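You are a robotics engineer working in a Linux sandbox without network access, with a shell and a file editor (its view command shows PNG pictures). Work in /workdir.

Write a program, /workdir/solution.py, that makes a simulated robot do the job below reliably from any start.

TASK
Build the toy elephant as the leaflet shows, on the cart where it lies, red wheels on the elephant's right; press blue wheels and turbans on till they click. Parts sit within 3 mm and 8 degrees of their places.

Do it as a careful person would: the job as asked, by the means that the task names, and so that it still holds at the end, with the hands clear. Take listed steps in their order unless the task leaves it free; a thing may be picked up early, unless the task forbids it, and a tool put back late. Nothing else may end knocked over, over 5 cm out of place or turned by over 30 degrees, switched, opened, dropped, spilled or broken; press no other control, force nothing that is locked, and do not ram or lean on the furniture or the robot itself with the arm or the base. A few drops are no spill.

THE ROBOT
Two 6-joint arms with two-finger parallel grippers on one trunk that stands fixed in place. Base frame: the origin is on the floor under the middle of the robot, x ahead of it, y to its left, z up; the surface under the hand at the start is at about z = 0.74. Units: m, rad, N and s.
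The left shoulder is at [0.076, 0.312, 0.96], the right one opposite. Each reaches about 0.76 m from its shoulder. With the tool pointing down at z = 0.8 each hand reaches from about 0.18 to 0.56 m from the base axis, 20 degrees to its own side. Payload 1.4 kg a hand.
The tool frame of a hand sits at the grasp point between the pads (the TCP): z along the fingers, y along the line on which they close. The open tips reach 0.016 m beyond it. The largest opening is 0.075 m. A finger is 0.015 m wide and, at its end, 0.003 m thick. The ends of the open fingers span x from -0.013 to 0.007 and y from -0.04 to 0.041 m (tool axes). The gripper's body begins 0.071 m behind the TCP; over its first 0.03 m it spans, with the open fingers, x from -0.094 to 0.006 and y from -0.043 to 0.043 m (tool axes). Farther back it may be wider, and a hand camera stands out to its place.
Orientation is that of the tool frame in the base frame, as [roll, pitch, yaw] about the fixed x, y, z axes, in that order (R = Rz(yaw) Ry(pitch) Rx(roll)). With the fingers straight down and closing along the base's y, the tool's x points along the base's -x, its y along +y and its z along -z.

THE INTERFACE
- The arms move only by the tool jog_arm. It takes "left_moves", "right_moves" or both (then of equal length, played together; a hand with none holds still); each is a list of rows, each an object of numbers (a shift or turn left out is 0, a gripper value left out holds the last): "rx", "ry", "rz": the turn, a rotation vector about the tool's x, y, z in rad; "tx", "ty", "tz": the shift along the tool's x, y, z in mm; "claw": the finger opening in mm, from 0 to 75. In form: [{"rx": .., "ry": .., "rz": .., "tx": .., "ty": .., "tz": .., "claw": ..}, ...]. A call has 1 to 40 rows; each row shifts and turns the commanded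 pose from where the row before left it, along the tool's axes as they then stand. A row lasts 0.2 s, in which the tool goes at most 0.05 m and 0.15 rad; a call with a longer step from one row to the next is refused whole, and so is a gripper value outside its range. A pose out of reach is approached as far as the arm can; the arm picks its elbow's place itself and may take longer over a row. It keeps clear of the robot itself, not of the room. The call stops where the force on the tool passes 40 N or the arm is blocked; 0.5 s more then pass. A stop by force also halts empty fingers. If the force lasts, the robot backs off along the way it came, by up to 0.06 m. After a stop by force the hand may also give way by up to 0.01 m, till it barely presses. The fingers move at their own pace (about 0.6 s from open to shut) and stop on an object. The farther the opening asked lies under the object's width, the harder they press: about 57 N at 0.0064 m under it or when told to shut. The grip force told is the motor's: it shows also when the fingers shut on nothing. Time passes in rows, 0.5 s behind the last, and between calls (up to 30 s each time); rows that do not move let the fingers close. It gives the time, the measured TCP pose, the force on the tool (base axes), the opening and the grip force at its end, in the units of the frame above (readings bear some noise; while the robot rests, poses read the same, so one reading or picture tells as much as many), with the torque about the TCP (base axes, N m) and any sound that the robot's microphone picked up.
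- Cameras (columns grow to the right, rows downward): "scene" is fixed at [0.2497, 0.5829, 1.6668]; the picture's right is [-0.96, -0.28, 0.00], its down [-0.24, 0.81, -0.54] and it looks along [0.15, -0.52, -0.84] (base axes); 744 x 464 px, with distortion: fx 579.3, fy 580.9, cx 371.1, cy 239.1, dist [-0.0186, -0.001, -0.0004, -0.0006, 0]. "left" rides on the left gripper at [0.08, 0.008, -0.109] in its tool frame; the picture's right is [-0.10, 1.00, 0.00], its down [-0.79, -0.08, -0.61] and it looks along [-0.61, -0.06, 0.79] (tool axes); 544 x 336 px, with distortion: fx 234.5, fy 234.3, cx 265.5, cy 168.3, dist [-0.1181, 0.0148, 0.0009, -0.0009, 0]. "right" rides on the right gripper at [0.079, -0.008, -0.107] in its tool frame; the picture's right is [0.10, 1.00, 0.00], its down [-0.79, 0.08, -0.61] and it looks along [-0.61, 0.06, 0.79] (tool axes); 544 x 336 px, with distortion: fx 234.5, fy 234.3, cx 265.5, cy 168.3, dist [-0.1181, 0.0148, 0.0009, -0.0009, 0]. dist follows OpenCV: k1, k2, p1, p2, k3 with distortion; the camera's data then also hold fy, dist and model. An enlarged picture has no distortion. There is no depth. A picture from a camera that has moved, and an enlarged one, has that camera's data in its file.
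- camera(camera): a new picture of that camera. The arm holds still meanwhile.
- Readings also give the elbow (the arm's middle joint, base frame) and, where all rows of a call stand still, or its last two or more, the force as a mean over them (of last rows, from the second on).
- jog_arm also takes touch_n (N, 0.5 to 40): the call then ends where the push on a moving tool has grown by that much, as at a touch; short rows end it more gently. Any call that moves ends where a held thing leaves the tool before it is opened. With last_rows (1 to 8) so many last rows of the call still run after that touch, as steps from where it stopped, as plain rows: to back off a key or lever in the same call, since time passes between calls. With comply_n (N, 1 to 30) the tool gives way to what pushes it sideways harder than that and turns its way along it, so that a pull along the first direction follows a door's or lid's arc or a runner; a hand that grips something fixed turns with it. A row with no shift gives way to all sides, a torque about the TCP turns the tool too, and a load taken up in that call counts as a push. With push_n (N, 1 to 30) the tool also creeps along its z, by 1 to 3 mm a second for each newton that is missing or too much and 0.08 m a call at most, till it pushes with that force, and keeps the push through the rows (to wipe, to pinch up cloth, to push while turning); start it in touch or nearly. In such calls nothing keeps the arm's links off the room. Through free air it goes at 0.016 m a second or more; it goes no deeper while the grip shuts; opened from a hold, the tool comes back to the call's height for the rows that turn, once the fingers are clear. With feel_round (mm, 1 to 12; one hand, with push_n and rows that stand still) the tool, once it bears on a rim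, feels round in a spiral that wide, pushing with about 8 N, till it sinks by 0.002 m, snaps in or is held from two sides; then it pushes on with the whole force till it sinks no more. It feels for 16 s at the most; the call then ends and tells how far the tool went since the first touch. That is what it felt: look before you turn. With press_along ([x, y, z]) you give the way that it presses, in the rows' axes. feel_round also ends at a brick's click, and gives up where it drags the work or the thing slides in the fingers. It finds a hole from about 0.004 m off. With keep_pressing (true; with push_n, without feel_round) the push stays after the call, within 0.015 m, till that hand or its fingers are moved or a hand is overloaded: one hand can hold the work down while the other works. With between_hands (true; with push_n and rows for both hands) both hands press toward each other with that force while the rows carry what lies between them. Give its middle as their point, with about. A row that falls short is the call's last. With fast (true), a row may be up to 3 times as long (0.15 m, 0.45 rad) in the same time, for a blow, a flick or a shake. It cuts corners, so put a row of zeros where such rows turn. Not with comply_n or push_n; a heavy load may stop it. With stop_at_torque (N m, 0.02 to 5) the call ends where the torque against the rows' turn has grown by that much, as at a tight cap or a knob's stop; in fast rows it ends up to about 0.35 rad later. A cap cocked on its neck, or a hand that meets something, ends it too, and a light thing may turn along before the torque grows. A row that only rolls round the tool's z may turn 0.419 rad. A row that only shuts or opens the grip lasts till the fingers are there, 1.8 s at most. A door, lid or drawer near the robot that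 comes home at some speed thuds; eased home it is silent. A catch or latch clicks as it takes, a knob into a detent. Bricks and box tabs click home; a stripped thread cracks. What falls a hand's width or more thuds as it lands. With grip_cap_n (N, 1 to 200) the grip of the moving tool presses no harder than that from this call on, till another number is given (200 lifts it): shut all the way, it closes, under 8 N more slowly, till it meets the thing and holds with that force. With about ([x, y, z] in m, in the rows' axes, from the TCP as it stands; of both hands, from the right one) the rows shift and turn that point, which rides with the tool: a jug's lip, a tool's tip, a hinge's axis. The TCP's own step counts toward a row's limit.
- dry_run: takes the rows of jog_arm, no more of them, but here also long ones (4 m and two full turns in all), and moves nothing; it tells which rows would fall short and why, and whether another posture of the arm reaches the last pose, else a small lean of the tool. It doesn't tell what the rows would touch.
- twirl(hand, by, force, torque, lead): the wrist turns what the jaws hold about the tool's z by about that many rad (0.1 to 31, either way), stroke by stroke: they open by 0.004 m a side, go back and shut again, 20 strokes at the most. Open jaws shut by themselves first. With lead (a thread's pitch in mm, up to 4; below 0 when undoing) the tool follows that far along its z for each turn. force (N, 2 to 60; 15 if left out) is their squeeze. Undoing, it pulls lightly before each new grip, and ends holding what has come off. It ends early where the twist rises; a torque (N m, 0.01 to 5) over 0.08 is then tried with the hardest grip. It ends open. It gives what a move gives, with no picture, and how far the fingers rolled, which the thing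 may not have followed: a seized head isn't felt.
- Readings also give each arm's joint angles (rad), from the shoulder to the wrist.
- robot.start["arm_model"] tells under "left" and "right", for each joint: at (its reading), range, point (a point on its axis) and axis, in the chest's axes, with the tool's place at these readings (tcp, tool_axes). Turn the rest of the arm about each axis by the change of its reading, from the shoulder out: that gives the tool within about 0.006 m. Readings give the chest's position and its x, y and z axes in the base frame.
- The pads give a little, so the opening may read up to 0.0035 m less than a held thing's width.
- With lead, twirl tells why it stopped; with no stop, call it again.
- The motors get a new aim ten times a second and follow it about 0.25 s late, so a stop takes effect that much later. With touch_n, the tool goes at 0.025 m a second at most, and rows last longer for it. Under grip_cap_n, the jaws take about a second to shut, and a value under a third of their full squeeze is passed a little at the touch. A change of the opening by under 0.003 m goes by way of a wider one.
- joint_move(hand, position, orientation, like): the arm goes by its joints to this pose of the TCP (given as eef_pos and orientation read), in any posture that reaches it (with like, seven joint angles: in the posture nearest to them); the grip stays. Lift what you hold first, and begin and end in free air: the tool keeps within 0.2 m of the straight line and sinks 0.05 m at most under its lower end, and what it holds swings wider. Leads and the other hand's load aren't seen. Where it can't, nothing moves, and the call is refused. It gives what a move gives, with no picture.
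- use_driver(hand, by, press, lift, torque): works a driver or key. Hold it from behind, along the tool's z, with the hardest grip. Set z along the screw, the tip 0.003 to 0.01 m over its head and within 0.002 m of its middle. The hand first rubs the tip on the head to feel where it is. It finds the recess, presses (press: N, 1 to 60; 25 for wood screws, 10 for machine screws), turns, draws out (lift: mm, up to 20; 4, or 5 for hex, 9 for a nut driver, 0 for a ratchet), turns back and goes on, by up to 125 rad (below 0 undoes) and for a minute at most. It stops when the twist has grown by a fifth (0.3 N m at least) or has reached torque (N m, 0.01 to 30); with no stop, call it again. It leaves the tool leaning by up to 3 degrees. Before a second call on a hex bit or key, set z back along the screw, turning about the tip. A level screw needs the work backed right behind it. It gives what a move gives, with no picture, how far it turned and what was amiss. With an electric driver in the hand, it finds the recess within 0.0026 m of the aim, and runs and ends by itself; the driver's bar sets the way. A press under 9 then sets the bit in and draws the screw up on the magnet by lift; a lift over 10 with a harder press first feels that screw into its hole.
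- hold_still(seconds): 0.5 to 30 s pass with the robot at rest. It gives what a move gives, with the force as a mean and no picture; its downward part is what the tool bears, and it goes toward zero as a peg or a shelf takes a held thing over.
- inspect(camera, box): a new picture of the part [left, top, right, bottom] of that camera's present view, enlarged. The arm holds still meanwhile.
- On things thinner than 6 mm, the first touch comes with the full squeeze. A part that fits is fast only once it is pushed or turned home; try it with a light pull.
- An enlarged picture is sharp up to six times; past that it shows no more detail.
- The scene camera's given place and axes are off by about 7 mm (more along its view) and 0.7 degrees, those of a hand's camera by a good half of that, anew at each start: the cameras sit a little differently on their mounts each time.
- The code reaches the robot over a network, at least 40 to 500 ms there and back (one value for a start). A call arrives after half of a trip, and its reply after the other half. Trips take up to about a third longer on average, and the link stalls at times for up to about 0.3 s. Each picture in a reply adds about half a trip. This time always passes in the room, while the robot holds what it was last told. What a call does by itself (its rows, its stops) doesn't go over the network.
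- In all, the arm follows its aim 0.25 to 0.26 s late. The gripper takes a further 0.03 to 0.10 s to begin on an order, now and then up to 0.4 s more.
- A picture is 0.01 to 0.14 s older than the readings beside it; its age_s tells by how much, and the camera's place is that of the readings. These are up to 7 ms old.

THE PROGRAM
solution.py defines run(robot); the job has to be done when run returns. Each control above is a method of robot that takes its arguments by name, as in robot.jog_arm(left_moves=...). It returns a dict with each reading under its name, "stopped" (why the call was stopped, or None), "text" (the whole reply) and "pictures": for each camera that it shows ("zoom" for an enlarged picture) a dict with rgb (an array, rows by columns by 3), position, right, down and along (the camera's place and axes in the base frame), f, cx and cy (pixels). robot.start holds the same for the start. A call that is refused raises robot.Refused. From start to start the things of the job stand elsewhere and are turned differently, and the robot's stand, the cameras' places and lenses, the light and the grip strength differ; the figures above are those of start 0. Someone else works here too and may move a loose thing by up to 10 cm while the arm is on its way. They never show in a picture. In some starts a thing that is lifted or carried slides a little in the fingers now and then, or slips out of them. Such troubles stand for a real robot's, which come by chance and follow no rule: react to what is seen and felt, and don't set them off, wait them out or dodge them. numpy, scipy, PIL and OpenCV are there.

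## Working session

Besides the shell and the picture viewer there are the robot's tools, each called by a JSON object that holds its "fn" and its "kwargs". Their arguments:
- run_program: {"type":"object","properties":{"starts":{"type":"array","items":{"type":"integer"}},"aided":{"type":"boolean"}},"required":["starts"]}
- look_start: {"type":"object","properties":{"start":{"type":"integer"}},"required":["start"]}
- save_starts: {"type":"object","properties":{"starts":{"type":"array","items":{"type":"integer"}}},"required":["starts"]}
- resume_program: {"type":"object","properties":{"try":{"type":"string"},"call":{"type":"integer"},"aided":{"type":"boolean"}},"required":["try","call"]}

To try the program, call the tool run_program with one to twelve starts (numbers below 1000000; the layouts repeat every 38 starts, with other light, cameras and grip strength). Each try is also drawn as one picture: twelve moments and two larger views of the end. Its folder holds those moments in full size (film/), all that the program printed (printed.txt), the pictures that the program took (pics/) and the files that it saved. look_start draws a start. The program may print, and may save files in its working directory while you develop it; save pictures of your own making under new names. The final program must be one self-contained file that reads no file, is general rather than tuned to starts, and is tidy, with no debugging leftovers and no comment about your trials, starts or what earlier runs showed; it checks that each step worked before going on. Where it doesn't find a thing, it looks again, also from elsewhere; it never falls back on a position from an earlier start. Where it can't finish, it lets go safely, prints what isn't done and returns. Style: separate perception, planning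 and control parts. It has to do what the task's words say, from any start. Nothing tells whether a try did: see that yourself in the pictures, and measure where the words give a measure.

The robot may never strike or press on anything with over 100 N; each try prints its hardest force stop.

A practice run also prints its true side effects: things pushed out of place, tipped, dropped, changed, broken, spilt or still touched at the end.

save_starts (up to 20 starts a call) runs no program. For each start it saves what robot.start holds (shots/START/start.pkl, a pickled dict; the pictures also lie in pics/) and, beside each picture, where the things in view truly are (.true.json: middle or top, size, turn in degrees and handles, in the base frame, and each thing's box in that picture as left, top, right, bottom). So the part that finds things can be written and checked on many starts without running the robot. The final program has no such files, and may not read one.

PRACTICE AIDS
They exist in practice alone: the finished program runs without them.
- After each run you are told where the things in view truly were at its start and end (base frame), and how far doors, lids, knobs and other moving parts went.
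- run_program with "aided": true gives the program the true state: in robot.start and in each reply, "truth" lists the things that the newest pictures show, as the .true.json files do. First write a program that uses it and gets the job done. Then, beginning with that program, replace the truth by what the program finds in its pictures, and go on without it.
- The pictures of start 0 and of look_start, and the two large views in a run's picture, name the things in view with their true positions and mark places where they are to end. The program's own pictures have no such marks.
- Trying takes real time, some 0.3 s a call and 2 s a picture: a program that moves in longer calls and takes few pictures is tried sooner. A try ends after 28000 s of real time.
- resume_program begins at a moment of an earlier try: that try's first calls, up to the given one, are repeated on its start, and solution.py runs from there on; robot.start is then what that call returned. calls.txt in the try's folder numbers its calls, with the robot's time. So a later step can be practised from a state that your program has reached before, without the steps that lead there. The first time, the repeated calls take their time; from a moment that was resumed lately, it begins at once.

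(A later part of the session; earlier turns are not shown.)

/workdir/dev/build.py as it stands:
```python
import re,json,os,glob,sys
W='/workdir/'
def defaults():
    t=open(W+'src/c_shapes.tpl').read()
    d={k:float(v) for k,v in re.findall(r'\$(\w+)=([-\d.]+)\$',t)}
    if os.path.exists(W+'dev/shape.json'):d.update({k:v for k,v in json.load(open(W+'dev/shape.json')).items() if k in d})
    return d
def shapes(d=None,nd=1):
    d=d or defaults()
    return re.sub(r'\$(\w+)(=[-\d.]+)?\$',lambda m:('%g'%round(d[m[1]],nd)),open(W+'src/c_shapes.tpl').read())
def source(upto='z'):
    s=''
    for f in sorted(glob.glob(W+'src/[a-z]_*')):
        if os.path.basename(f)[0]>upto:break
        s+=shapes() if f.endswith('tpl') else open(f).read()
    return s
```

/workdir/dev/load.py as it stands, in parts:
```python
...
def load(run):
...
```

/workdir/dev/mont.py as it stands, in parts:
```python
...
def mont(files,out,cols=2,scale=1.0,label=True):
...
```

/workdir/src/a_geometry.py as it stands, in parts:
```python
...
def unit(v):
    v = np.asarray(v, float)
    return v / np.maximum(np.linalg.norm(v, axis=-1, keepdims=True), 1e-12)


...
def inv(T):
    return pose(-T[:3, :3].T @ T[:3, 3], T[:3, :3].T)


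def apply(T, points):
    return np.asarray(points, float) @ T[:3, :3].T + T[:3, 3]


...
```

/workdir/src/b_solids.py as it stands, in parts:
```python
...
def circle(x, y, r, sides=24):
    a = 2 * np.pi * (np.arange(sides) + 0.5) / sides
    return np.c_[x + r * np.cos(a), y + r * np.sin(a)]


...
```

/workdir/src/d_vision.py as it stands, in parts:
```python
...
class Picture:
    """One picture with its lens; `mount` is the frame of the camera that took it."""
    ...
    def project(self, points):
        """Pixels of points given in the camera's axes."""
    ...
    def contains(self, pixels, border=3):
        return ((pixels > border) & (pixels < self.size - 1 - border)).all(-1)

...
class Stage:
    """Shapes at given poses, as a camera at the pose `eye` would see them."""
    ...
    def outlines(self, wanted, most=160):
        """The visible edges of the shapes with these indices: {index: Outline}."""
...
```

```bash
cd /workdir && cat dev/off.py dev/ba0.py dev/ba.py dev/load.py dev/log.py dev/mont.py dev/t3.py dev/t4.py dev/simple_arm.py; ls tmp tmp/ov | head -80
```

```text
import sys,json,pickle,time;sys.path[:0]=['/workdir/dev']
import os;os.environ['OPENBLAS_NUM_THREADS']='1'
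from rect import *
import build
exec(compile(build.source('e'),'lib','exec'),globals())
np.set_printoptions(precision=2,suppress=True,linewidth=200)
def readpose(r,h):return pose(np.array(r[h+'_eef_pos'])*1e3,Rotation.from_euler('xyz',r[h+'_orientation']).as_matrix())
def nominal_mount(h):
    s=SIDE[h];z=unit([-80,-8*s,104]);z=unit([-.6094,-.0598*s,.7906]);x=np.array([-.0975*s,.9952,0]);x=unit(x-z*(x@z))
    return pose([80,8*s,-109],np.column_stack([x,np.cross(z,x),z]))
def truthpose(t):
    k=t['name'].split()[-1];c=np.array(t['centre'])*1e3;R=rz(t['yaw']*DEG)
    if k=='axle':return k,pose([c[0],c[1]+38,767.5],rx(np.pi/2))
    if k=='wheel':return k,pose([c[0],c[1],767.5],rx(np.pi/2))
    if k=='ears':return k,pose([c[0],c[1],744],R)
    if k=='elephant':return k,pose([c[0],c[1],740]-R[:,0]*21.2,R)
    if k=='parasol':return k,None
    return k,pose([c[0],c[1],740],R)
def overlay(pic,views,sc=1):
    im=cv2.resize(np.clip(pic.rgb,0,255).astype(np.uint8),None,fx=sc,fy=sc,interpolation=cv2.INTER_CUBIC)
    for f,o,J in views:
        if o.picture is not pic:continue
        w=getattr(o,'weights',np.zeros(len(o.pixels)))
        for u,k in zip(o.pixels,w):
            cv2.circle(im,tuple(int(v) for v in np.round(((u+.5)*sc-.5)*16)),14,(0,255,0) if k>.5 else (255,0,255),-1,cv2.LINE_AA,4)
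    return im
class W:
    def __init__(s,truth):
        B=s.B=Belief();e=[t for t in truth if t['name']=='elephant ears'][0]['centre']
        s.C=np.array([e[0]*1e3-100,e[1]*1e3+187,740])
        s.lay=Frame(B,pose(s.C),variances(0,0));s.hold=[Frame(B,pose(),variances(0,0),s.lay,h) for h in holder_shapes()]
        for i,f in enumerate(s.hold):f.kind=i
        s.cart=Frame(B,pose(),variances((.3,.3,.01),(.01,.01,.2)),s.lay,SHAPES['cart']);s.cart.kind='cart';s.parts=[]
        for t in truth:
            k,T=truthpose(t)
            if k=='parasol':s.parasol=t
            if k not in SHAPES or k=='cart' or T is None:continue
            cov=variances((.5,.5,0),(0,0,.7))
            if k in('axle','wheel','ears'):cov=variances(.4,1)
            f=Frame(B,T,cov,None,SHAPES[k]);f.kind=k;s.parts.append(f)
        s.all=s.hold+[s.cart]+s.parts
def add_parasol(w,pics):
    c=np.array(w.parasol['centre'])*1e3;best=None
    f=Frame(w.B,pose(),variances(1,3),None,SHAPES['parasol']);f.kind='parasol';w.all.append(f);w.parts.append(f)
    for a in range(0,360,15):
        R=rz(a*DEG)@ry(129*DEG);T=pose(c-R[:,2]*51.5,R)
        o=Stage(pics[0],pics[0].mount.pose,[(f.shape,T)]).outlines([0])[0]
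        st,sc=best_nudge([o],c,variances(1,(1,1,6)),100)
        if best is None or sc>best[0]:best=(sc,pose(st[:3])@turn(st[3:],c)@T)
    f.put(best[1],variances(2,2))
def fingers(B,tool,wd=75):
    out=[]
    for s in (-1,1):
        f=Frame(B,pose([0,s*wd/2,0]),variances(0,0),tool,FINGERS[s]);f.kind=('f',s);out.append(f)
    out.append(Frame(B,pose(),variances(0,0),tool,[Hull(box_corners((-94,-55,-110),(8,55,-60)))]));out[-1].kind='palm'
    return out
def setup(run):
    L,P=load(run);w=W(L[0][2]['truth']);B=w.B
    S=[p for p in P if p['camera']=='scene']
    w.cam=cam=Frame(B,campose(S[0]),variances(6,.6))
    w.pics=pics=[Picture(dict(p,rgb=rgb(p)),cam) for p in S]
    B.adopt(B.fit(pics[:1],w.all,w.all,[w.all]))
    add_parasol(w,pics);cam.loosen(variances(1,.1))
    B.adopt(B.fit(pics[1:],w.all,w.all))
    return L,P,w
from off import *
for run in sys.argv[1:]:
    L,P=load(run);w=W(L[0][2]['truth']);B=w.B
    S=[p for p in P if p['camera']=='scene'];late=[]
    if not run.startswith('006'):
        first=min(p['call'] for p in P if p['camera']!='scene');late=[p for p in S if p['call']>first];S=[p for p in S if p['call']<first]
    cam=Frame(B,campose(S[0]),variances(6,.6));pics=[Picture(dict(p,rgb=rgb(p)),cam) for p in S]
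    B.adopt(B.fit(pics[:1],w.all,w.all,[w.all]));add_parasol(w,pics);cam.loosen(variances(1,.1));B.adopt(B.fit(pics[1:],w.all,w.all))
    st=[dict(h='scene',T=cam.pose,pics=S[1:],late=late)]
    tool=Frame(B,pose(),variances(0,0));cam=Frame(B,pose(),variances(0,0),tool);fg=fingers(B,tool);sup=[]
    for i,p in enumerate(P):
        h=p['camera']
        if h=='scene' or p['zoom']:continue
        ps=[q for q in P if q['camera']==h and q['read'] is p['read']];ps.sort(key=lambda q:q['zoom'])
        T=readpose(p['read'],h);tool.put(T,variances(7,2.5));cam.put(nominal_mount(h),variances(0,0),tool)
        for s,f in zip((-1,1),fg):f.T=pose([0,s*p['read'][h+'_gripper_width']*500,0])
        f=B.fit([Picture(dict(p,rgb=rgb(p)),cam)],w.all+fg,w.all,[w.all]);sup.append(f.support(*w.all))
        if sup[-1]>.42:st.append(dict(h=h,T=cam.locate(f.x)[0],pics=ps,read=p['read']))
    print(run,len(st),np.sort(sup)[:8])
    pickle.dump(dict(C=w.C,parts=[(f.kind,f.pose) for f in w.all],st=st,truth=L[0][2]['truth']),open(f'../tmp/ba_{run}.pkl','wb'))
from off import *
import scipy.sparse as sp, scipy.sparse.linalg as sl, multiprocessing as mp
cv2.setNumThreads(1)
_h=Hull.__init__
def _hi(s,points,*a,**k):_h(s,points,*a,**k);s.pts=np.asarray(points,float)
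Hull.__init__=_hi
def mk(d):
    g=dict(globals());exec(build.shapes(d,5),g);S=dict(g['SHAPES'])
    for i,h in enumerate(g['holder_shapes']()):S[i]=h
    for s in(-1,1):S['f',s]=g['FINGERS'][s]
    S['palm']=[Hull(box_corners((-94,-45,-110),(8,45,-64)))]
    return S
def segs(s):
    if isinstance(s,Prism):
        E=np.c_[s.E,np.zeros(len(s.E))];return np.vstack([s.low,s.high,s.low]),np.vstack([s.low+E,s.high+E,s.high])
    if isinstance(s,Lathe):
        v=np.c_[s.r,0*s.r,s.z];return v[:-1],v[1:]
    i,j=np.triu_indices(len(s.pts),1);return s.pts[i],s.pts[j]
def shapejac(kind,pl,gl):
    J=np.zeros((len(pl),len(names)));done=np.zeros(len(pl),bool)
    for s,(A,Bb,ids,dA,dB) in zip(S[kind],DS[kind]):
        p=apply(inv(s.T),pl);g=gl@s.T[:3,:3]
        if isinstance(s,Lathe):
            r=np.hypot(p[:,0],p[:,1]);g=np.c_[dot(g[:,:2],p[:,:2])/(r+1e-9),0*r,g[:,2]];p=np.c_[r,0*r,p[:,2]]
        E=Bb-A;t=np.clip(dot(p[:,None]-A,E)/(dot(E,E)+1e-12),0,1);d=np.linalg.norm(A+t[...,None]*E-p[:,None],axis=2)
        k=d.argmin(1);m=np.flatnonzero((d.min(1)<1e-3)&~done);done[m]=True
        if len(ids) and len(m):
            k=k[m];t=t[m,k][:,None];J[np.ix_(m,ids)]=dot(dA[:,k]*(1-t)+dB[:,k]*t,g[m]).T
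    return J
def work(a):
    D,width,show=a;n=len(names);parts=D['parts'];N=n+6*(len(parts)+len(D['st'])+2);H=np.zeros((N,N));b=np.zeros(N)
    pi=lambda k:n+6*(0 if k<4 else k);ci=lambda k:n+6*(len(parts)+k);mi=lambda h:N-12+6*HANDS.index(h)
    D.setdefault('M',{h:inv(nominal_mount(h)) for h in HANDS});D.setdefault('p0',list(parts));stat={};cols=[]
    for k,s in enumerate(D['st']):
        for p in s['pics']+s.get('late',[]):
            if not p['zoom'] and len(s['pics'])==1 and k%2:continue
            pic=Picture(dict(p,rgb=rgb(p)),None);placed=list(parts);hs=s if k else None;kk=k
            if k==0 and any(p is q for q in s['late']):
                c=[(i,q) for i,q in enumerate(D['st']) if i and q['read']['t']==p['read']['t']]
                if not c:continue
                kk,hs=c[0]
            want=list(range(len(parts))) if kk==k else []
            if hs:
                T=hs['T']@D['M'][hs['h']];wd=hs['read'][hs['h']+'_gripper_width']*500
                placed+=[(('f',-1),T@pose([0,-wd,0])),(('f',1),T@pose([0,wd,0])),('palm',T)];want+=[len(parts),len(parts)+1]
            O=Stage(pic,s['T'],[(S[a],T) for a,T in placed]).outlines(want,300)
            for i,o in O.items():
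                kind,T=placed[i];fin=i>=len(parts)
                wd=max(width*o.scale*(FW if fin else 1),1.8*o.noise);o.search(3*wd+2);o.evidence(np.zeros(6),wd)
                pl=apply(inv(T),o.points);w=o.weights/wd**2/(1+len(pl)/80)*(1 if p['zoom'] else .4)
                if fin:w=w*(pl[:,2]>-45)*.3
                Js=shapejac(kind,pl,o.jacobian[:,:3]@T[:3,:3]);u=np.flatnonzero(Js.any(0));blocks=[(u,Js[:,u])];c=T[:3,3]
                r6=np.arange(6)
                if not fin or kk!=k:blocks.append((ci(k)+r6,-o.jacobian@carry(c-s['T'][:3,3])))
                if not fin:blocks.append((pi(i)+r6,o.jacobian))
                else:
                    blocks.append((mi(hs['h'])+r6,o.jacobian@carry(c-placed[-1][1][:3,3])@both_turned(hs['T'][:3,:3])))
                    if kk!=k:blocks.append((ci(kk)+r6,o.jacobian@carry(c-hs['T'][:3,3])))
                idx=np.concatenate([x[0] for x in blocks]);J=np.hstack([x[1] for x in blocks]+[np.tanh(o.due[0,:,3]-o.due[1,:,3])[:,None]])
                h=(J.T*w)@J;g=(J.T*w)@o.misses;sh=h[:-1,-1]/(h[-1,-1]+1/.3**2)
                H[np.ix_(idx,idx)]+=h[:-1,:-1]-np.outer(sh,h[-1,:-1]);b[idx]+=g[:-1]-sh*g[-1]
                if p['zoom']:e=stat.setdefault(kind,np.zeros(3));e+=[len(pl),o.weights.sum(),(o.weights*(o.misses/o.scale)**2).sum()]
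            if show and p['zoom']:save('../tmp/ov/'+p['file'].split('/')[-3]+'_'+p['camera'][0]+p['file'].split('/')[-1],overlay(pic,[(0,o,0) for o in O.values()]))
    def prior(i,e,sg):
        H[i:i+6,i:i+6]+=np.diag(1/np.array(sg)**2);b[i:i+6]+=e/np.array(sg)**2
    for i,((kind,T),(_,T0)) in enumerate(zip(parts,D['p0'])):
        sg=[2,2,.001,1e-5,1e-5,.05]
        if i<4:sg=[.01,.01,.001,1e-5,1e-5,1e-5]
        if kind=='cart':sg=[.05,.05,.001,1e-5,1e-5,1e-3];T0=pose(D['C'])
        if kind in('axle','wheel','ears'):
            sg=[.5,.5,.1,.01,.01,.01];T0=min([truthpose(t)[1] for t in D['truth'] if t['name'].endswith(kind)],key=lambda x:norm(x[:3,3]-T[:3,3]))
        if kind=='parasol':sg=[3,3,3,.1,.1,.1]
        prior(n+6*i,gap(T0,T),sg)
    for k in range(len(D['st'])):prior(ci(k),np.zeros(6),[3,3,3,.01,.01,.01])
    for h in HANDS:prior(mi(h),gap(inv(nominal_mount(h)),D['M'][h]),[3.5,3.5,3.5,.006,.006,.006])
    K=np.linalg.solve(H[n:,n:],np.c_[H[n:,:n],b[n:]])
    return H[:n,:n]-H[:n,n:]@K[:,:n],b[:n]-H[:n,n:]@K[:,n],K,stat,D
files=sorted(glob.glob('../tmp/ba_*.pkl'));Ds=[pickle.load(open(f,'rb')) for f in files];os.makedirs('../tmp/ov',exist_ok=True)
d=build.defaults();names=list(d);d0=dict(d);ws=[float(x) for x in sys.argv[1:]]
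for it,width in enumerate(ws):
    S=mk(d);DS={k:[[*segs(s),[],[],[]] for s in v] for k,v in S.items()};FW=3 if width>.7 else 1.5
    for j,nm in enumerate(names):
        S2=mk(dict(d,**{nm:d[nm]+.01}))
        for k in S:
            for e,s in zip(DS[k],S2[k]):
                A,Bb=segs(s)
                if np.abs(A-e[0]).max()+np.abs(Bb-e[1]).max()>1e-6:e[2].append(j);e[3].append((A-e[0])*100);e[4].append((Bb-e[1])*100)
    for k in S:
        for e in DS[k]:e[3]=np.array(e[3]);e[4]=np.array(e[4])
    with mp.get_context('fork').Pool(2) as pool:R=pool.map(work,[(D,width,it==len(ws)-1) for D in Ds],1)
    H=sum(r[0] for r in R)+np.eye(len(names))/1.5**2;b=sum(r[1] for r in R)+np.array([d0[k]-d[k] for k in names])/3**2
    dx=np.linalg.solve(H,b)*1.3;Ds=[r[4] for r in R]
    for j,k in enumerate(names):d[k]=round(d[k]+dx[j],3)
    for r,D in zip(R,Ds):
        x=(1.3*r[2][:,-1]-r[2][:,:-1]@dx).reshape(-1,6);np_=len(D['parts'])
        D['parts']=[(k,nudged(T,x[0 if i<4 else i])) for i,(k,T) in enumerate(D['parts'])]
        for k,s in enumerate(D['st']):s['T']=nudged(s['T'],x[np_+k])
        for k,h in enumerate(HANDS):D['M'][h]=nudged(D['M'][h],x[k-2])
    st={k:sum(r[3].get(k,0) for r in R) for k in S if k!='palm'}
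    print(width,round(np.abs(dx).max(),2),names[np.abs(dx).argmax()],' '.join(f'{k}:{v[1]/v[0]:.2f}/{(v[2]/v[1])**.5:.2f}' for k,v in st.items()) if it==len(ws)-1 else '',flush=True)
json.dump(d,open('shape.json','w'))
for f,D in zip(files,Ds):pickle.dump(D,open(f,'wb'))
sg=np.sqrt(np.diag(np.linalg.inv(H)))
print(' '.join(f'{k}={d[k]:.1f}'+('?' if s>.2 else '') for k,s in zip(names,sg)))
M=np.array([gap(inv(D['M'][h]),nominal_mount(h)) for D in Ds for h in HANDS])*[1,1,1,57.3,57.3,57.3];print(M.mean(0),M.std(0))
import pickle,glob,os,numpy as np,cv2
def load(run):
    d=run if os.path.isdir(run) else '/workdir/runs/'+run
    L=[];f=open(d+'/log.pkl','rb')
    while True:
        try:L.append(pickle.load(f))
        except Exception:break
    files=sorted([p for p in glob.glob(d+'/pics/*.png') if not os.path.basename(p).startswith('000_')],key=lambda p:int(os.path.basename(p).split('_')[0]))
    P=[];last=L[0][2];i=0
    for c,(n,kw,r) in enumerate(L):
        if 't' in r:last=r
        if n in('camera','inspect'):
            p=dict(list(r['pictures'].values())[0]);p.update(file=files[i] if i<len(files) else None,camera=kw['camera'],zoom=n=='inspect',read=last,call=c,truth=r.get('truth'));i+=1;P.append(p)
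    return L,P
def rgb(p):return cv2.imread(p['file'])[...,::-1].copy()
import pickle as _pk
class Logged:
    def __init__(s,robot):
        s._r=robot;s.start=robot.start;s.Refused=robot.Refused
        s._f=open('log.pkl','wb');s._w('start',{},robot.start)
    def _w(s,n,kw,r):
        d=dict(r)
        d['pictures']={k:{a:b for a,b in v.items() if a!='rgb'} for k,v in r.get('pictures',{}).items()}
        _pk.dump((n,kw,d),s._f);s._f.flush()
    def __getattr__(s,n):
        f=getattr(s._r,n)
        def g(**kw):
            r=f(**kw);s._w(n,kw,r);return r
        return g
import sys,numpy as np
from PIL import Image,ImageDraw
def mont(files,out,cols=2,scale=1.0,label=True):
    ims=[Image.open(f).convert('RGB') if isinstance(f,str) else Image.fromarray(f) for f in files]
    ims=[i.resize((int(i.width*scale),int(i.height*scale)),Image.LANCZOS) for i in ims]
    w=max(i.width for i in ims);h=max(i.height for i in ims)
    rows=(len(ims)+cols-1)//cols
    M=Image.new('RGB',(w*cols,h*rows))
    for k,i in enumerate(ims):
        if label and isinstance(files[k],str):
            d=ImageDraw.Draw(i); t='/'.join(files[k].split('/')[-3:]).replace('pics/','').replace('.png',''); d.rectangle([0,0,6*len(t)+2,11],fill=0); d.text((1,0),t,fill=(255,255,0))
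        M.paste(i,((k%cols)*w,(k//cols)*h))
    M.save(out)
if __name__=='__main__':
    mont(sys.argv[4:],sys.argv[1],int(sys.argv[2]),float(sys.argv[3]))
from off import *
def gravity(k,q):
    T,pts,ax=k.chain(q)
    coms=[(1,(pts[1]+pts[2])/2,1.47),(2,(pts[2]+pts[3])/2,0.98),(3,pts[4],0.47),(4,pts[4]+35*T[:3,2],.4),(5,pts[4]+85*T[:3,2],.5)]
    return np.array([sum(ax[j]@np.cross(c-pts[j],-9.81e-3*m*Z) for l,c,m in coms if l>=j) for j in range(6)])
def design(s,h,kinds):
    R=[r for r in pickle.load(open(f'../tmp/arm{s}.pkl','rb')) if r['h']==h];k=Kinematics(h);A=[];y=[];Wt=[];qp=None
    for r in R:
        q,_=k.inverse(r['T']);J=k.jacobian(q);T=r['T'];_,pts,ax=k.chain(q);g=gravity(k,q)
        e=apply(T,nominal_mount(h)[:3,3])
        if qp is None:d=np.zeros(6)
        else:d=np.sign(q-k.inverse(nudged(T,.05*gap(qp,T)))[0])
        qp=T
        c={'off':J*2*DEG,'mount':carry(T[:3,3]-e)@both_turned(T[:3,:3])*[3,3,3,.006,.006,.006],'flex':J*g*.3*DEG,'gs':J*np.tanh(g/.02)*.3*DEG,'dir':J*d*.2*DEG,
           'base':carry(T[:3,3]-k.base)*[3,3,3,.01,.01,.01],'scale':J*(q-[0,.4,1.6,1,1.57,0])*.01,
           'len':np.vstack([np.c_[unit(pts[2]-pts[1]),unit(pts[3]-pts[2]),unit(pts[4]-pts[3])]*2,np.zeros((3,3))]),
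           'tool':both_turned(T[:3,:3])*[3,3,3,.04,.04,.04]}
        # second order term removed by linearising about the mean error
        A.append(np.hstack([c[n] for n in kinds]));y.append(r['x']);Wt.append(np.linalg.cholesky(np.linalg.inv(r['P']+variances(.2,.05))).T)
    return np.array(A),np.array(y),np.array(Wt)
if __name__=='__main__':
  for kinds in [['off','mount'],['off','mount','flex'],['off','mount','base'],['off','mount','flex','base'],['off','mount','flex','base','gs'],['off','mount','flex','base','dir'],['off','mount','flex','base','scale'],['off','mount','flex','base','len'],['off','mount','flex','base','tool'],['off','mount','flex','base','gs','dir','scale','len','tool']]:
    E=[];X2=[]
    for s in (0,2,6,12):
        for h in HANDS:
            A,y,Wt=design(s,h,kinds);a=(Wt@A).reshape(-1,A.shape[2]);b=(Wt@y[...,None]).ravel()
            th=np.linalg.solve(a.T@a+np.eye(a.shape[1]),a.T@b);E.append(y-A@th);X2.append(np.mean((a@th-b)**2))
            if kinds[-1] in('gs',) :print('   ',s,h,np.round(th,1))
    print(kinds,np.sqrt((np.vstack(E)**2).mean(0))*[1,1,1,57.3,57.3,57.3],np.array(X2))
from t3 import *
SG={'off':[2*DEG]*6,'mount':[3,3,3,.006,.006,.006],'flex':[.5*DEG]*6,'gs':[.3*DEG]*6,'dir':[.2*DEG]*6,'bt':[12,12,12],'br':[.01]*3,'scale':[.01]*6,'tool':[10,10,10,.04,.04,.04],'len':[2]*3,'lat':[.5*DEG]*3}
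def prep(s,h,tag='arm'):
    R=[r for r in pickle.load(open(f'../tmp/{tag}{s}.pkl','rb')) if r['h']==h];k=Kinematics(h);qp=None
    for r in R:
        T=r['T'];r['q']=q=k.inverse(T)[0];r['g']=gravity(k,q);d=np.zeros(6)
        if qp is not None:
            Q=np.array([k.inverse(nudged(qp,t*gap(T,qp)))[0] for t in np.linspace(0,1,40)])
            for dq in np.diff(Q,axis=0):d=np.clip(d+dq/.005,-1,1)
        r['d']=d;qp=T;r['W']=np.linalg.cholesky(np.linalg.inv(r['P']+variances(.2,.05))).T;r['true']=nudged(T,r['x'])
    return R[1:],k
def model(r,k,h,p):
    z=lambda n,m=6:p.get(n,np.zeros(m))
    q=r['q']+z('off')+z('flex')*r['g']+z('gs')*np.tanh(r['g']/.05)+z('dir')*r['d']+z('scale')*(r['q']-[0,.4,1.6,1,1.57,0])
    k.UPPER,k.FORE,k.WRIST=np.array([Kinematics.UPPER,Kinematics.FORE,Kinematics.WRIST])+z('len',3)
    M=nominal_mount(h)
    return pose(z('bt',3))@turn(z('br',3),k.base)@k.forward(q)@nudged(np.eye(4),z('tool'))@nudged(M,z('mount'))@inv(M)
def fitm(R,k,h,kinds):
    def un(x):
        p={};i=0
        for n in kinds:p[n]=x[i:i+len(SG[n])]*SG[n];i+=len(SG[n])
        return p
    def res(x):
        p=un(x);return np.array([gap(r['true'],model(r,k,h,p)) for r in R])
    f=lambda x:np.r_[np.concatenate([r['W']@e for r,e in zip(R,res(x))]),x]
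    o=least_squares(f,np.zeros(sum(len(SG[n]) for n in kinds)),max_nfev=6,x_scale=10)
    return un(o.x),res(o.x),np.mean(o.fun[:6*len(R)]**2)
if __name__=='__main__':
  D={(s,h):prep(s,h) for s in (0,2,6,12) for h in HANDS}
  b=['off','mount','flex','bt','dir']
  for kinds in [b,b+['br'],b+['gs'],b+['scale'],b+['len'],['off','mount','flex','tool','dir']]:
    E=[];X2=[]
    for (s,h),(R,k) in D.items():
        p,e,x2=fitm(R,k,h,kinds);E.append(e);X2.append(x2)
        if kinds==b:print('  ',s,h[0],'off',p['off']/DEG,'fl',p['flex'][1:5]/DEG,'dir',p['dir']/DEG,'bt',p['bt'],'m',p['mount'][:3])
    print(kinds,np.sqrt((np.vstack(E)**2).mean(0))*[1,1,1,57.3,57.3,57.3],np.array(X2))
class SArm:
    def __init__(s,robot,hand):
        s.r=robot;s.h=hand;s.k=Kinematics(hand);s.note(robot.start);s.cmd=s.T.copy()
    def note(s,r):
        s.T=pose(np.array(r[s.h+'_eef_pos'])*1e3,Rotation.from_euler('xyz',r[s.h+'_orientation']).as_matrix());s.last=r
    def rows(s,path,claw=None):
        out=[]
        for P in path:
            D=inv(s.cmd)@P;v=rotvec(D[:3,:3])
            row=dict(zip(['tx','ty','tz','rx','ry','rz'],map(float,np.r_[D[:3,3],v])))
            if claw is not None:row['claw']=claw
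            out.append(row);s.cmd=P
        return out
    def go(s,T,claw=None,step=40,**k):
        g=gap(T,s.cmd);n=int(max(norm(g[:3])/step,norm(g[3:])/0.14))+1
        path=[nudged(s.cmd,g*(i+1)/n) for i in range(n)]+[T]
        r=s.r.jog_arm(**{s.h+'_moves':s.rows(path,claw)},**k);s.note(r)
        if r['stopped']:print('STOP',r['stopped']);s.cmd=s.T.copy()
        return r
def box_for(c,p,rad):
    d=np.array(p)/1e3-c['position'];z=d@c['along'];x=d@c['right']/z;y=d@c['down']/z
    r2=x*x+y*y;k=1+c['dist'][0]*r2+c['dist'][1]*r2*r2
    u=c['cx']+c['f']*x*k;v=c['cy']+c['f']*y*k;R=c['f']*rad/1e3/z
    H,W=c['rgb'].shape[:2]
    if z<0 or not(5<u<W-5 and 5<v<H-5):return None
    return [int(max(0,u-R)),int(max(0,v-R)),int(min(W,u+R)),int(min(H,v+R))]
tmp:
a.png
arm0.pkl
arm12.pkl
arm2.pkl
arm6.pkl
ba_006_start0.pkl
ba_006_start12.pkl
ba_006_start2.pkl
ba_006_start6.pkl
ba_007_start13.pkl
ba_007_start3.pkl
ba_008_start11.pkl
ba_008_start15.pkl
ba_008_start19.pkl
leaflet.png
ov

tmp/ov:
006_start0_l004_zoom.png
006_start0_l008_zoom.png
006_start0_l011_zoom.png
006_start0_l014_zoom.png
006_start0_r111_zoom.png
006_start0_r114_zoom.png
006_start0_r117_zoom.png
006_start0_r121_zoom.png
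006_start0_s211_zoom.png
006_start0_s212_zoom.png
006_start0_s213_zoom.png
006_start0_s214_zoom.png
006_start0_s215_zoom.png
006_start0_s216_zoom.png
006_start0_s217_zoom.png
006_start0_s218_zoom.png
006_start0_s219_zoom.png
006_start0_s220_zoom.png
006_start0_s221_zoom.png
006_start0_s222_zoom.png
006_start0_s223_zoom.png
006_start0_s224_zoom.png
006_start0_s225_zoom.png
006_start0_s226_zoom.png
006_start0_s227_zoom.png
006_start0_s228_zoom.png
006_start0_s229_zoom.png
006_start12_l005_zoom.png
006_start12_l008_zoom.png
006_start12_l011_zoom.png
006_start12_l015_zoom.png
006_start12_r111_zoom.png
006_start12_r114_zoom.png
006_start12_r117_zoom.png
006_start12_r120_zoom.png
006_start12_s210_zoom.png
006_start12_s211_zoom.png
006_start12_s212_zoom.png
006_start12_s213_zoom.png
006_start12_s214_zoom.png
006_start12_s215_zoom.png
006_start12_s216_zoom.png
006_start12_s217_zoom.png
006_start12_s218_zoom.png
006_start12_s219_zoom.png
006_start12_s220_zoom.png
006_start12_s221_zoom.png
006_start12_s222_zoom.png
006_start12_s223_zoom.png
006_start12_s224_zoom.png
006_start12_s225_zoom.png
006_start12_s226_zoom.png
006_start12_s227_zoom.png
006_start12_s228_zoom.png
006_start12_s229_zoom.png
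006_start2_l005_zoom.png
006_start2_l008_zoom.png
006_start2_l011_zoom.png
006_start2_l015_zoom.png
006_start2_r109_zoom.png
006_start2_r112_zoom.png
```

View /workdir/start0/pics/000_scene.png

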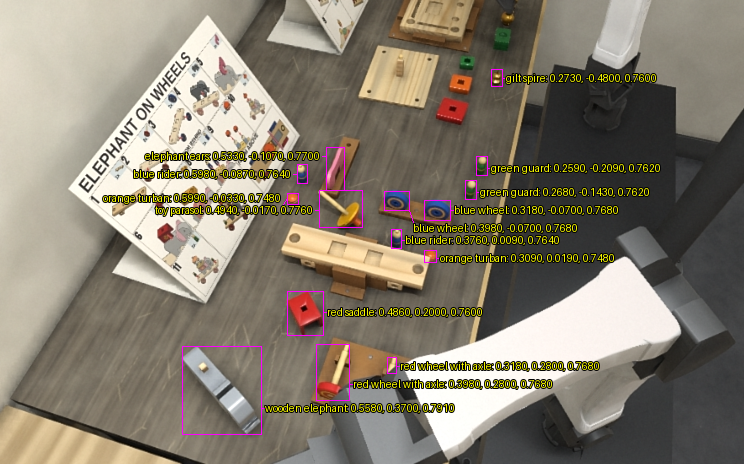

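View /workdir/tmp/leaflet.png

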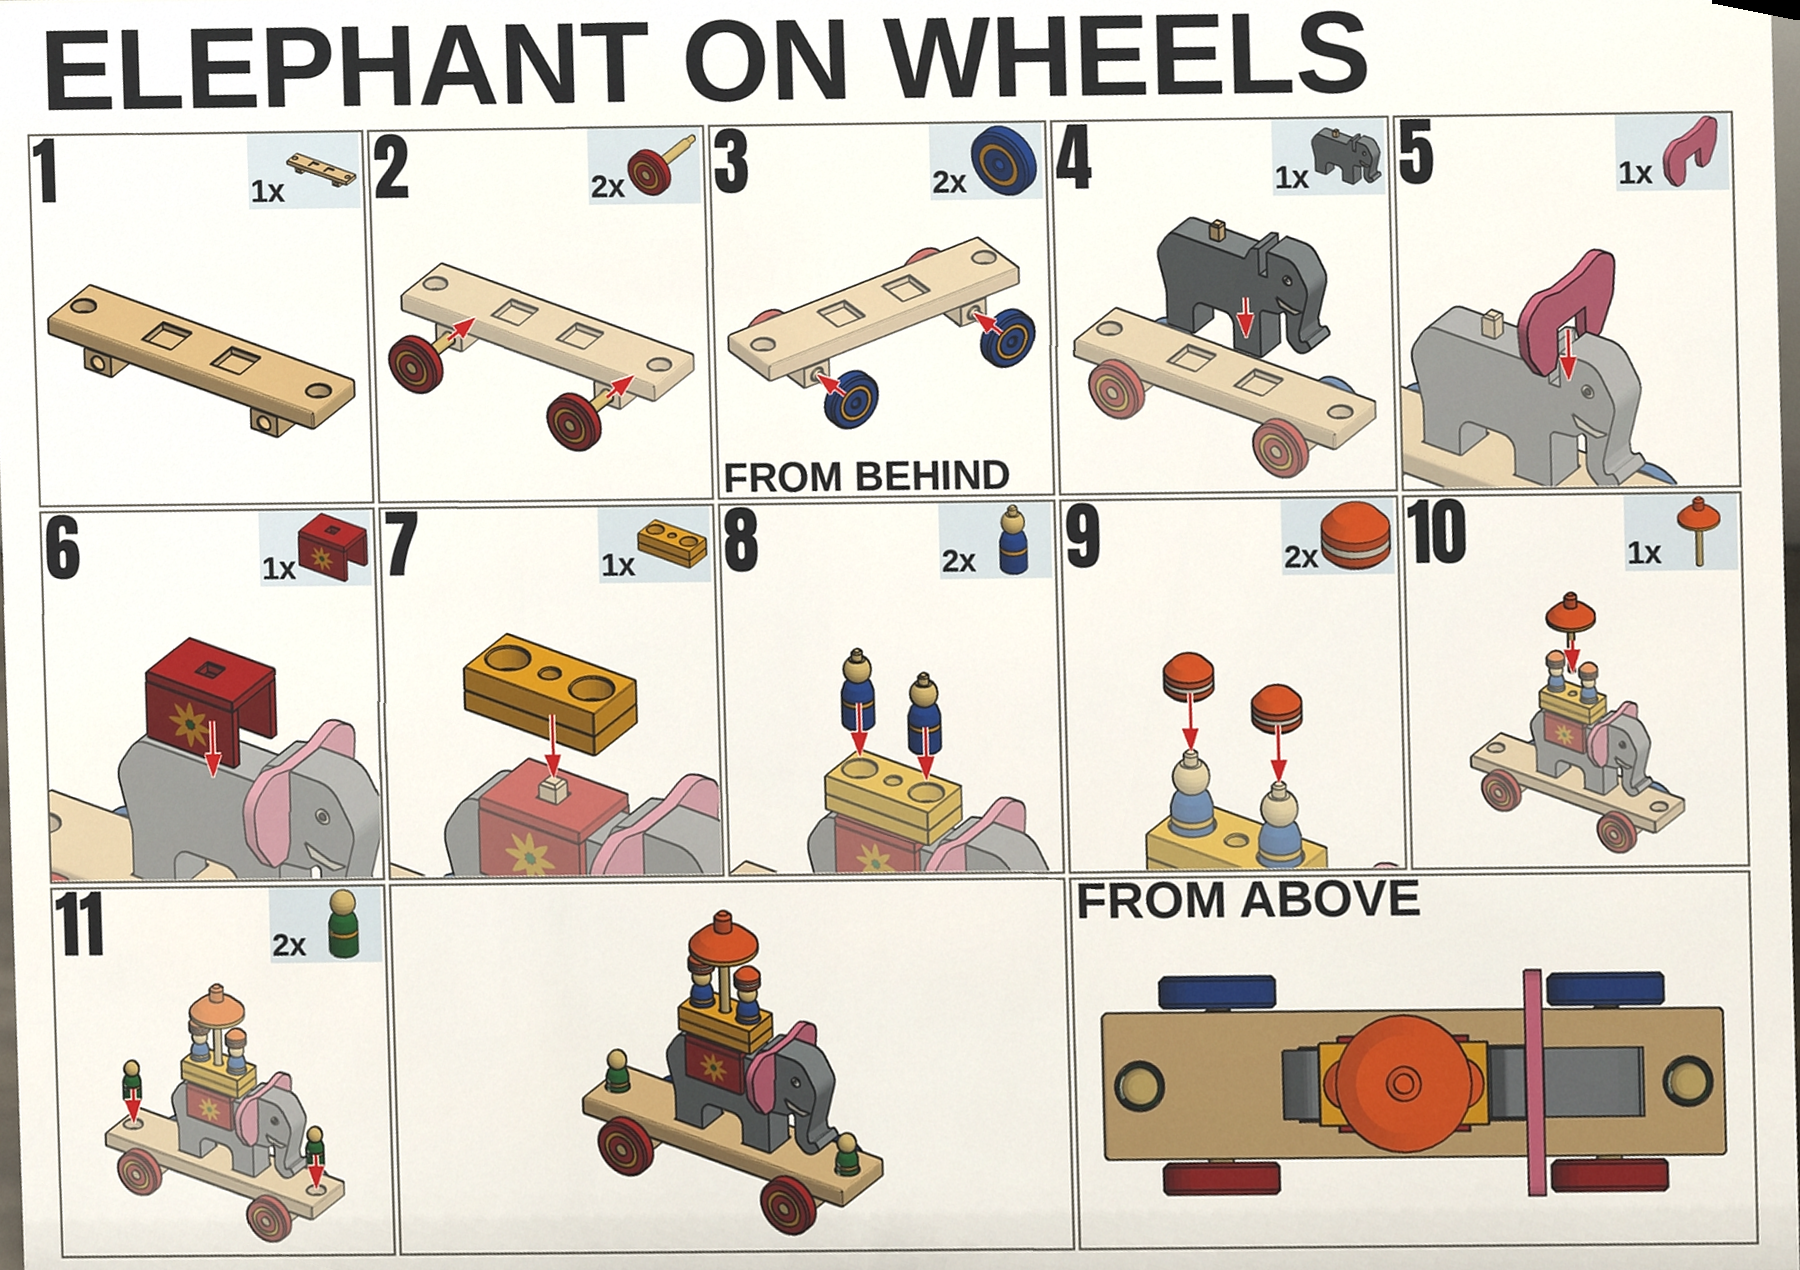

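```bash
cd /workdir/dev && cat > shp.py <<'EOF'
from off import *
from mont import mont
kind=sys.argv[1];N=int(sys.argv[2]);cen=np.array(eval(sys.argv[3]),float);rad=float(sys.argv[4]);out=sys.argv[5] if len(sys.argv)>5 else '../tmp/a.png'
S=dict(SHAPES)
for i,h in enumerate(holder_shapes()):S[i]=h
C=[]
for f in sorted(glob.glob('../tmp/ba_*.pkl')):
    D=pickle.load(open(f,'rb'))
    for s in D['st']:
        for p in s['pics']:
            if not p['zoom']:continue
            pic=Picture(dict(p,rgb=np.zeros((2,2,3))),None)
            for i,(k,T) in enumerate(D['parts']):
                if str(k)!=kind:continue
                c=apply(inv(s['T'])@T,cen);u=pic.project(c);sc=pic.focal[0]/c[2]
                if c[2]<0:continue
                C.append((sc,u,p,s,D,i,unit(apply(inv(T),s['T'][:3,3])-cen)))
C.sort(key=lambda c:-c[0]);ims=[];dirs=[]
for sc,u,p,s,D,i,d in C:
    if any(d@e>0.97 for e in dirs):continue
    pic=Picture(dict(p,rgb=rgb(p)),None)
    if not pic.contains(u,rad*sc*.5):continue
    O=Stage(pic,s['T'],[(S[a],T) for a,T in D['parts']]).outlines([i],3000)
    if i not in O:continue
    z=180/(rad*sc);M=np.array([[z,0,180-z*u[0]],[0,z,180-z*u[1]]]);im=cv2.warpAffine(rgb(p),M,(360,360),flags=cv2.INTER_CUBIC)
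    for q in O[i].pixels:cv2.circle(im,tuple(int(v*16) for v in M@np.r_[q,1]),14,(0,255,0),-1,cv2.LINE_AA,4)
    ims.append(im);dirs.append(d)
    if len(ims)==N:break
mont(ims,out,4)
EOF
python - <<'EOF'
import json
d=json.load(open('/workdir/dev/shape.json'))
d.update(ax_z=27.5,ax_r=6,tb_z0=2,tb_z1=4,tb_z2=7,ps_r0=25)
json.dump(d,open('/workdir/dev/shape.json','w'))
EOF
python shp.py turban 4 0,0,8 16 ../tmp/a1.png; python shp.py cart 4 -80,30,30 25 ../tmp/a2.png;python shp.py parasol 4 0,0,80 36 ../tmp/a3.png; python mont.py ../tmp/a.png 1 1 ../tmp/a[123].png
```

```text
(no output)
```

View /workdir/tmp/a.png

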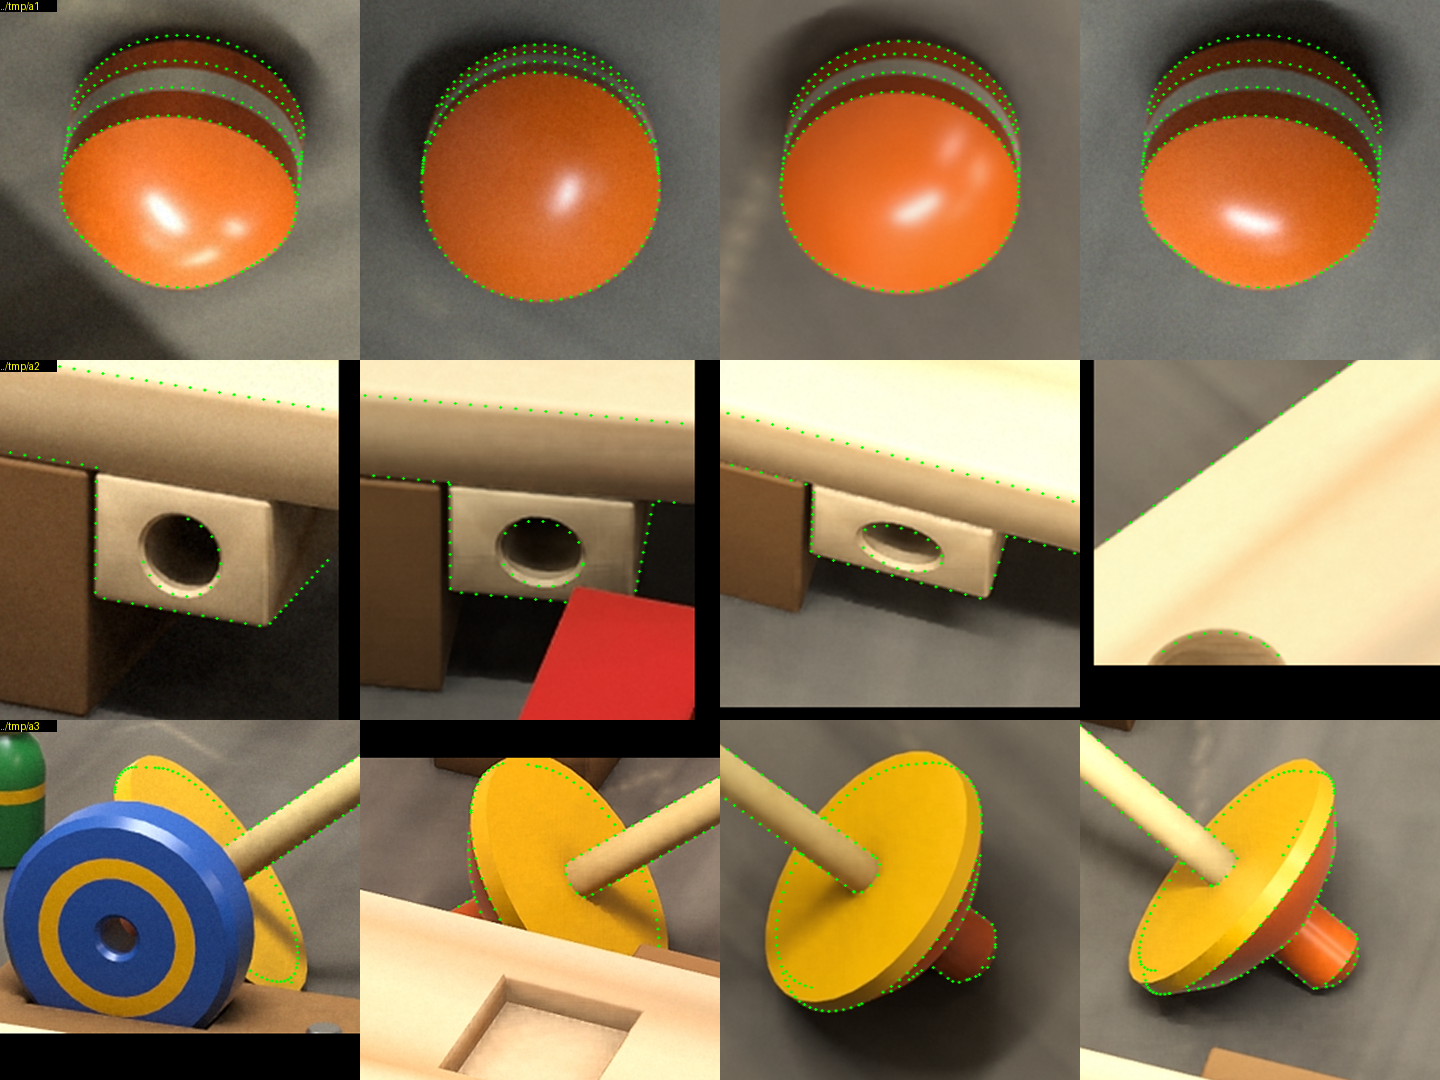

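```bash
cd /workdir/dev && python shp.py ears 4 0,0,28 50 ../tmp/a1.png; python shp.py elephant 4 22,0,90 45 ../tmp/a2.png;python shp.py rider 4 0,0,28 28 ../tmp/a3.png; python shp.py seat 2 0,0,20 40 ../tmp/b1.png; python shp.py saddle 2 0,0,30 38 ../tmp/b2.png; python - <<'EOF'
import cv2,numpy as np
a=[cv2.imread(f'/workdir/tmp/b{i}.png')[:,:720] for i in (1,2)]
cv2.imwrite('/workdir/tmp/a4.png',np.hstack(a))
EOF
python mont.py ../tmp/a.png 1 1 ../tmp/a[1234].png
```

```text
(no output)
```

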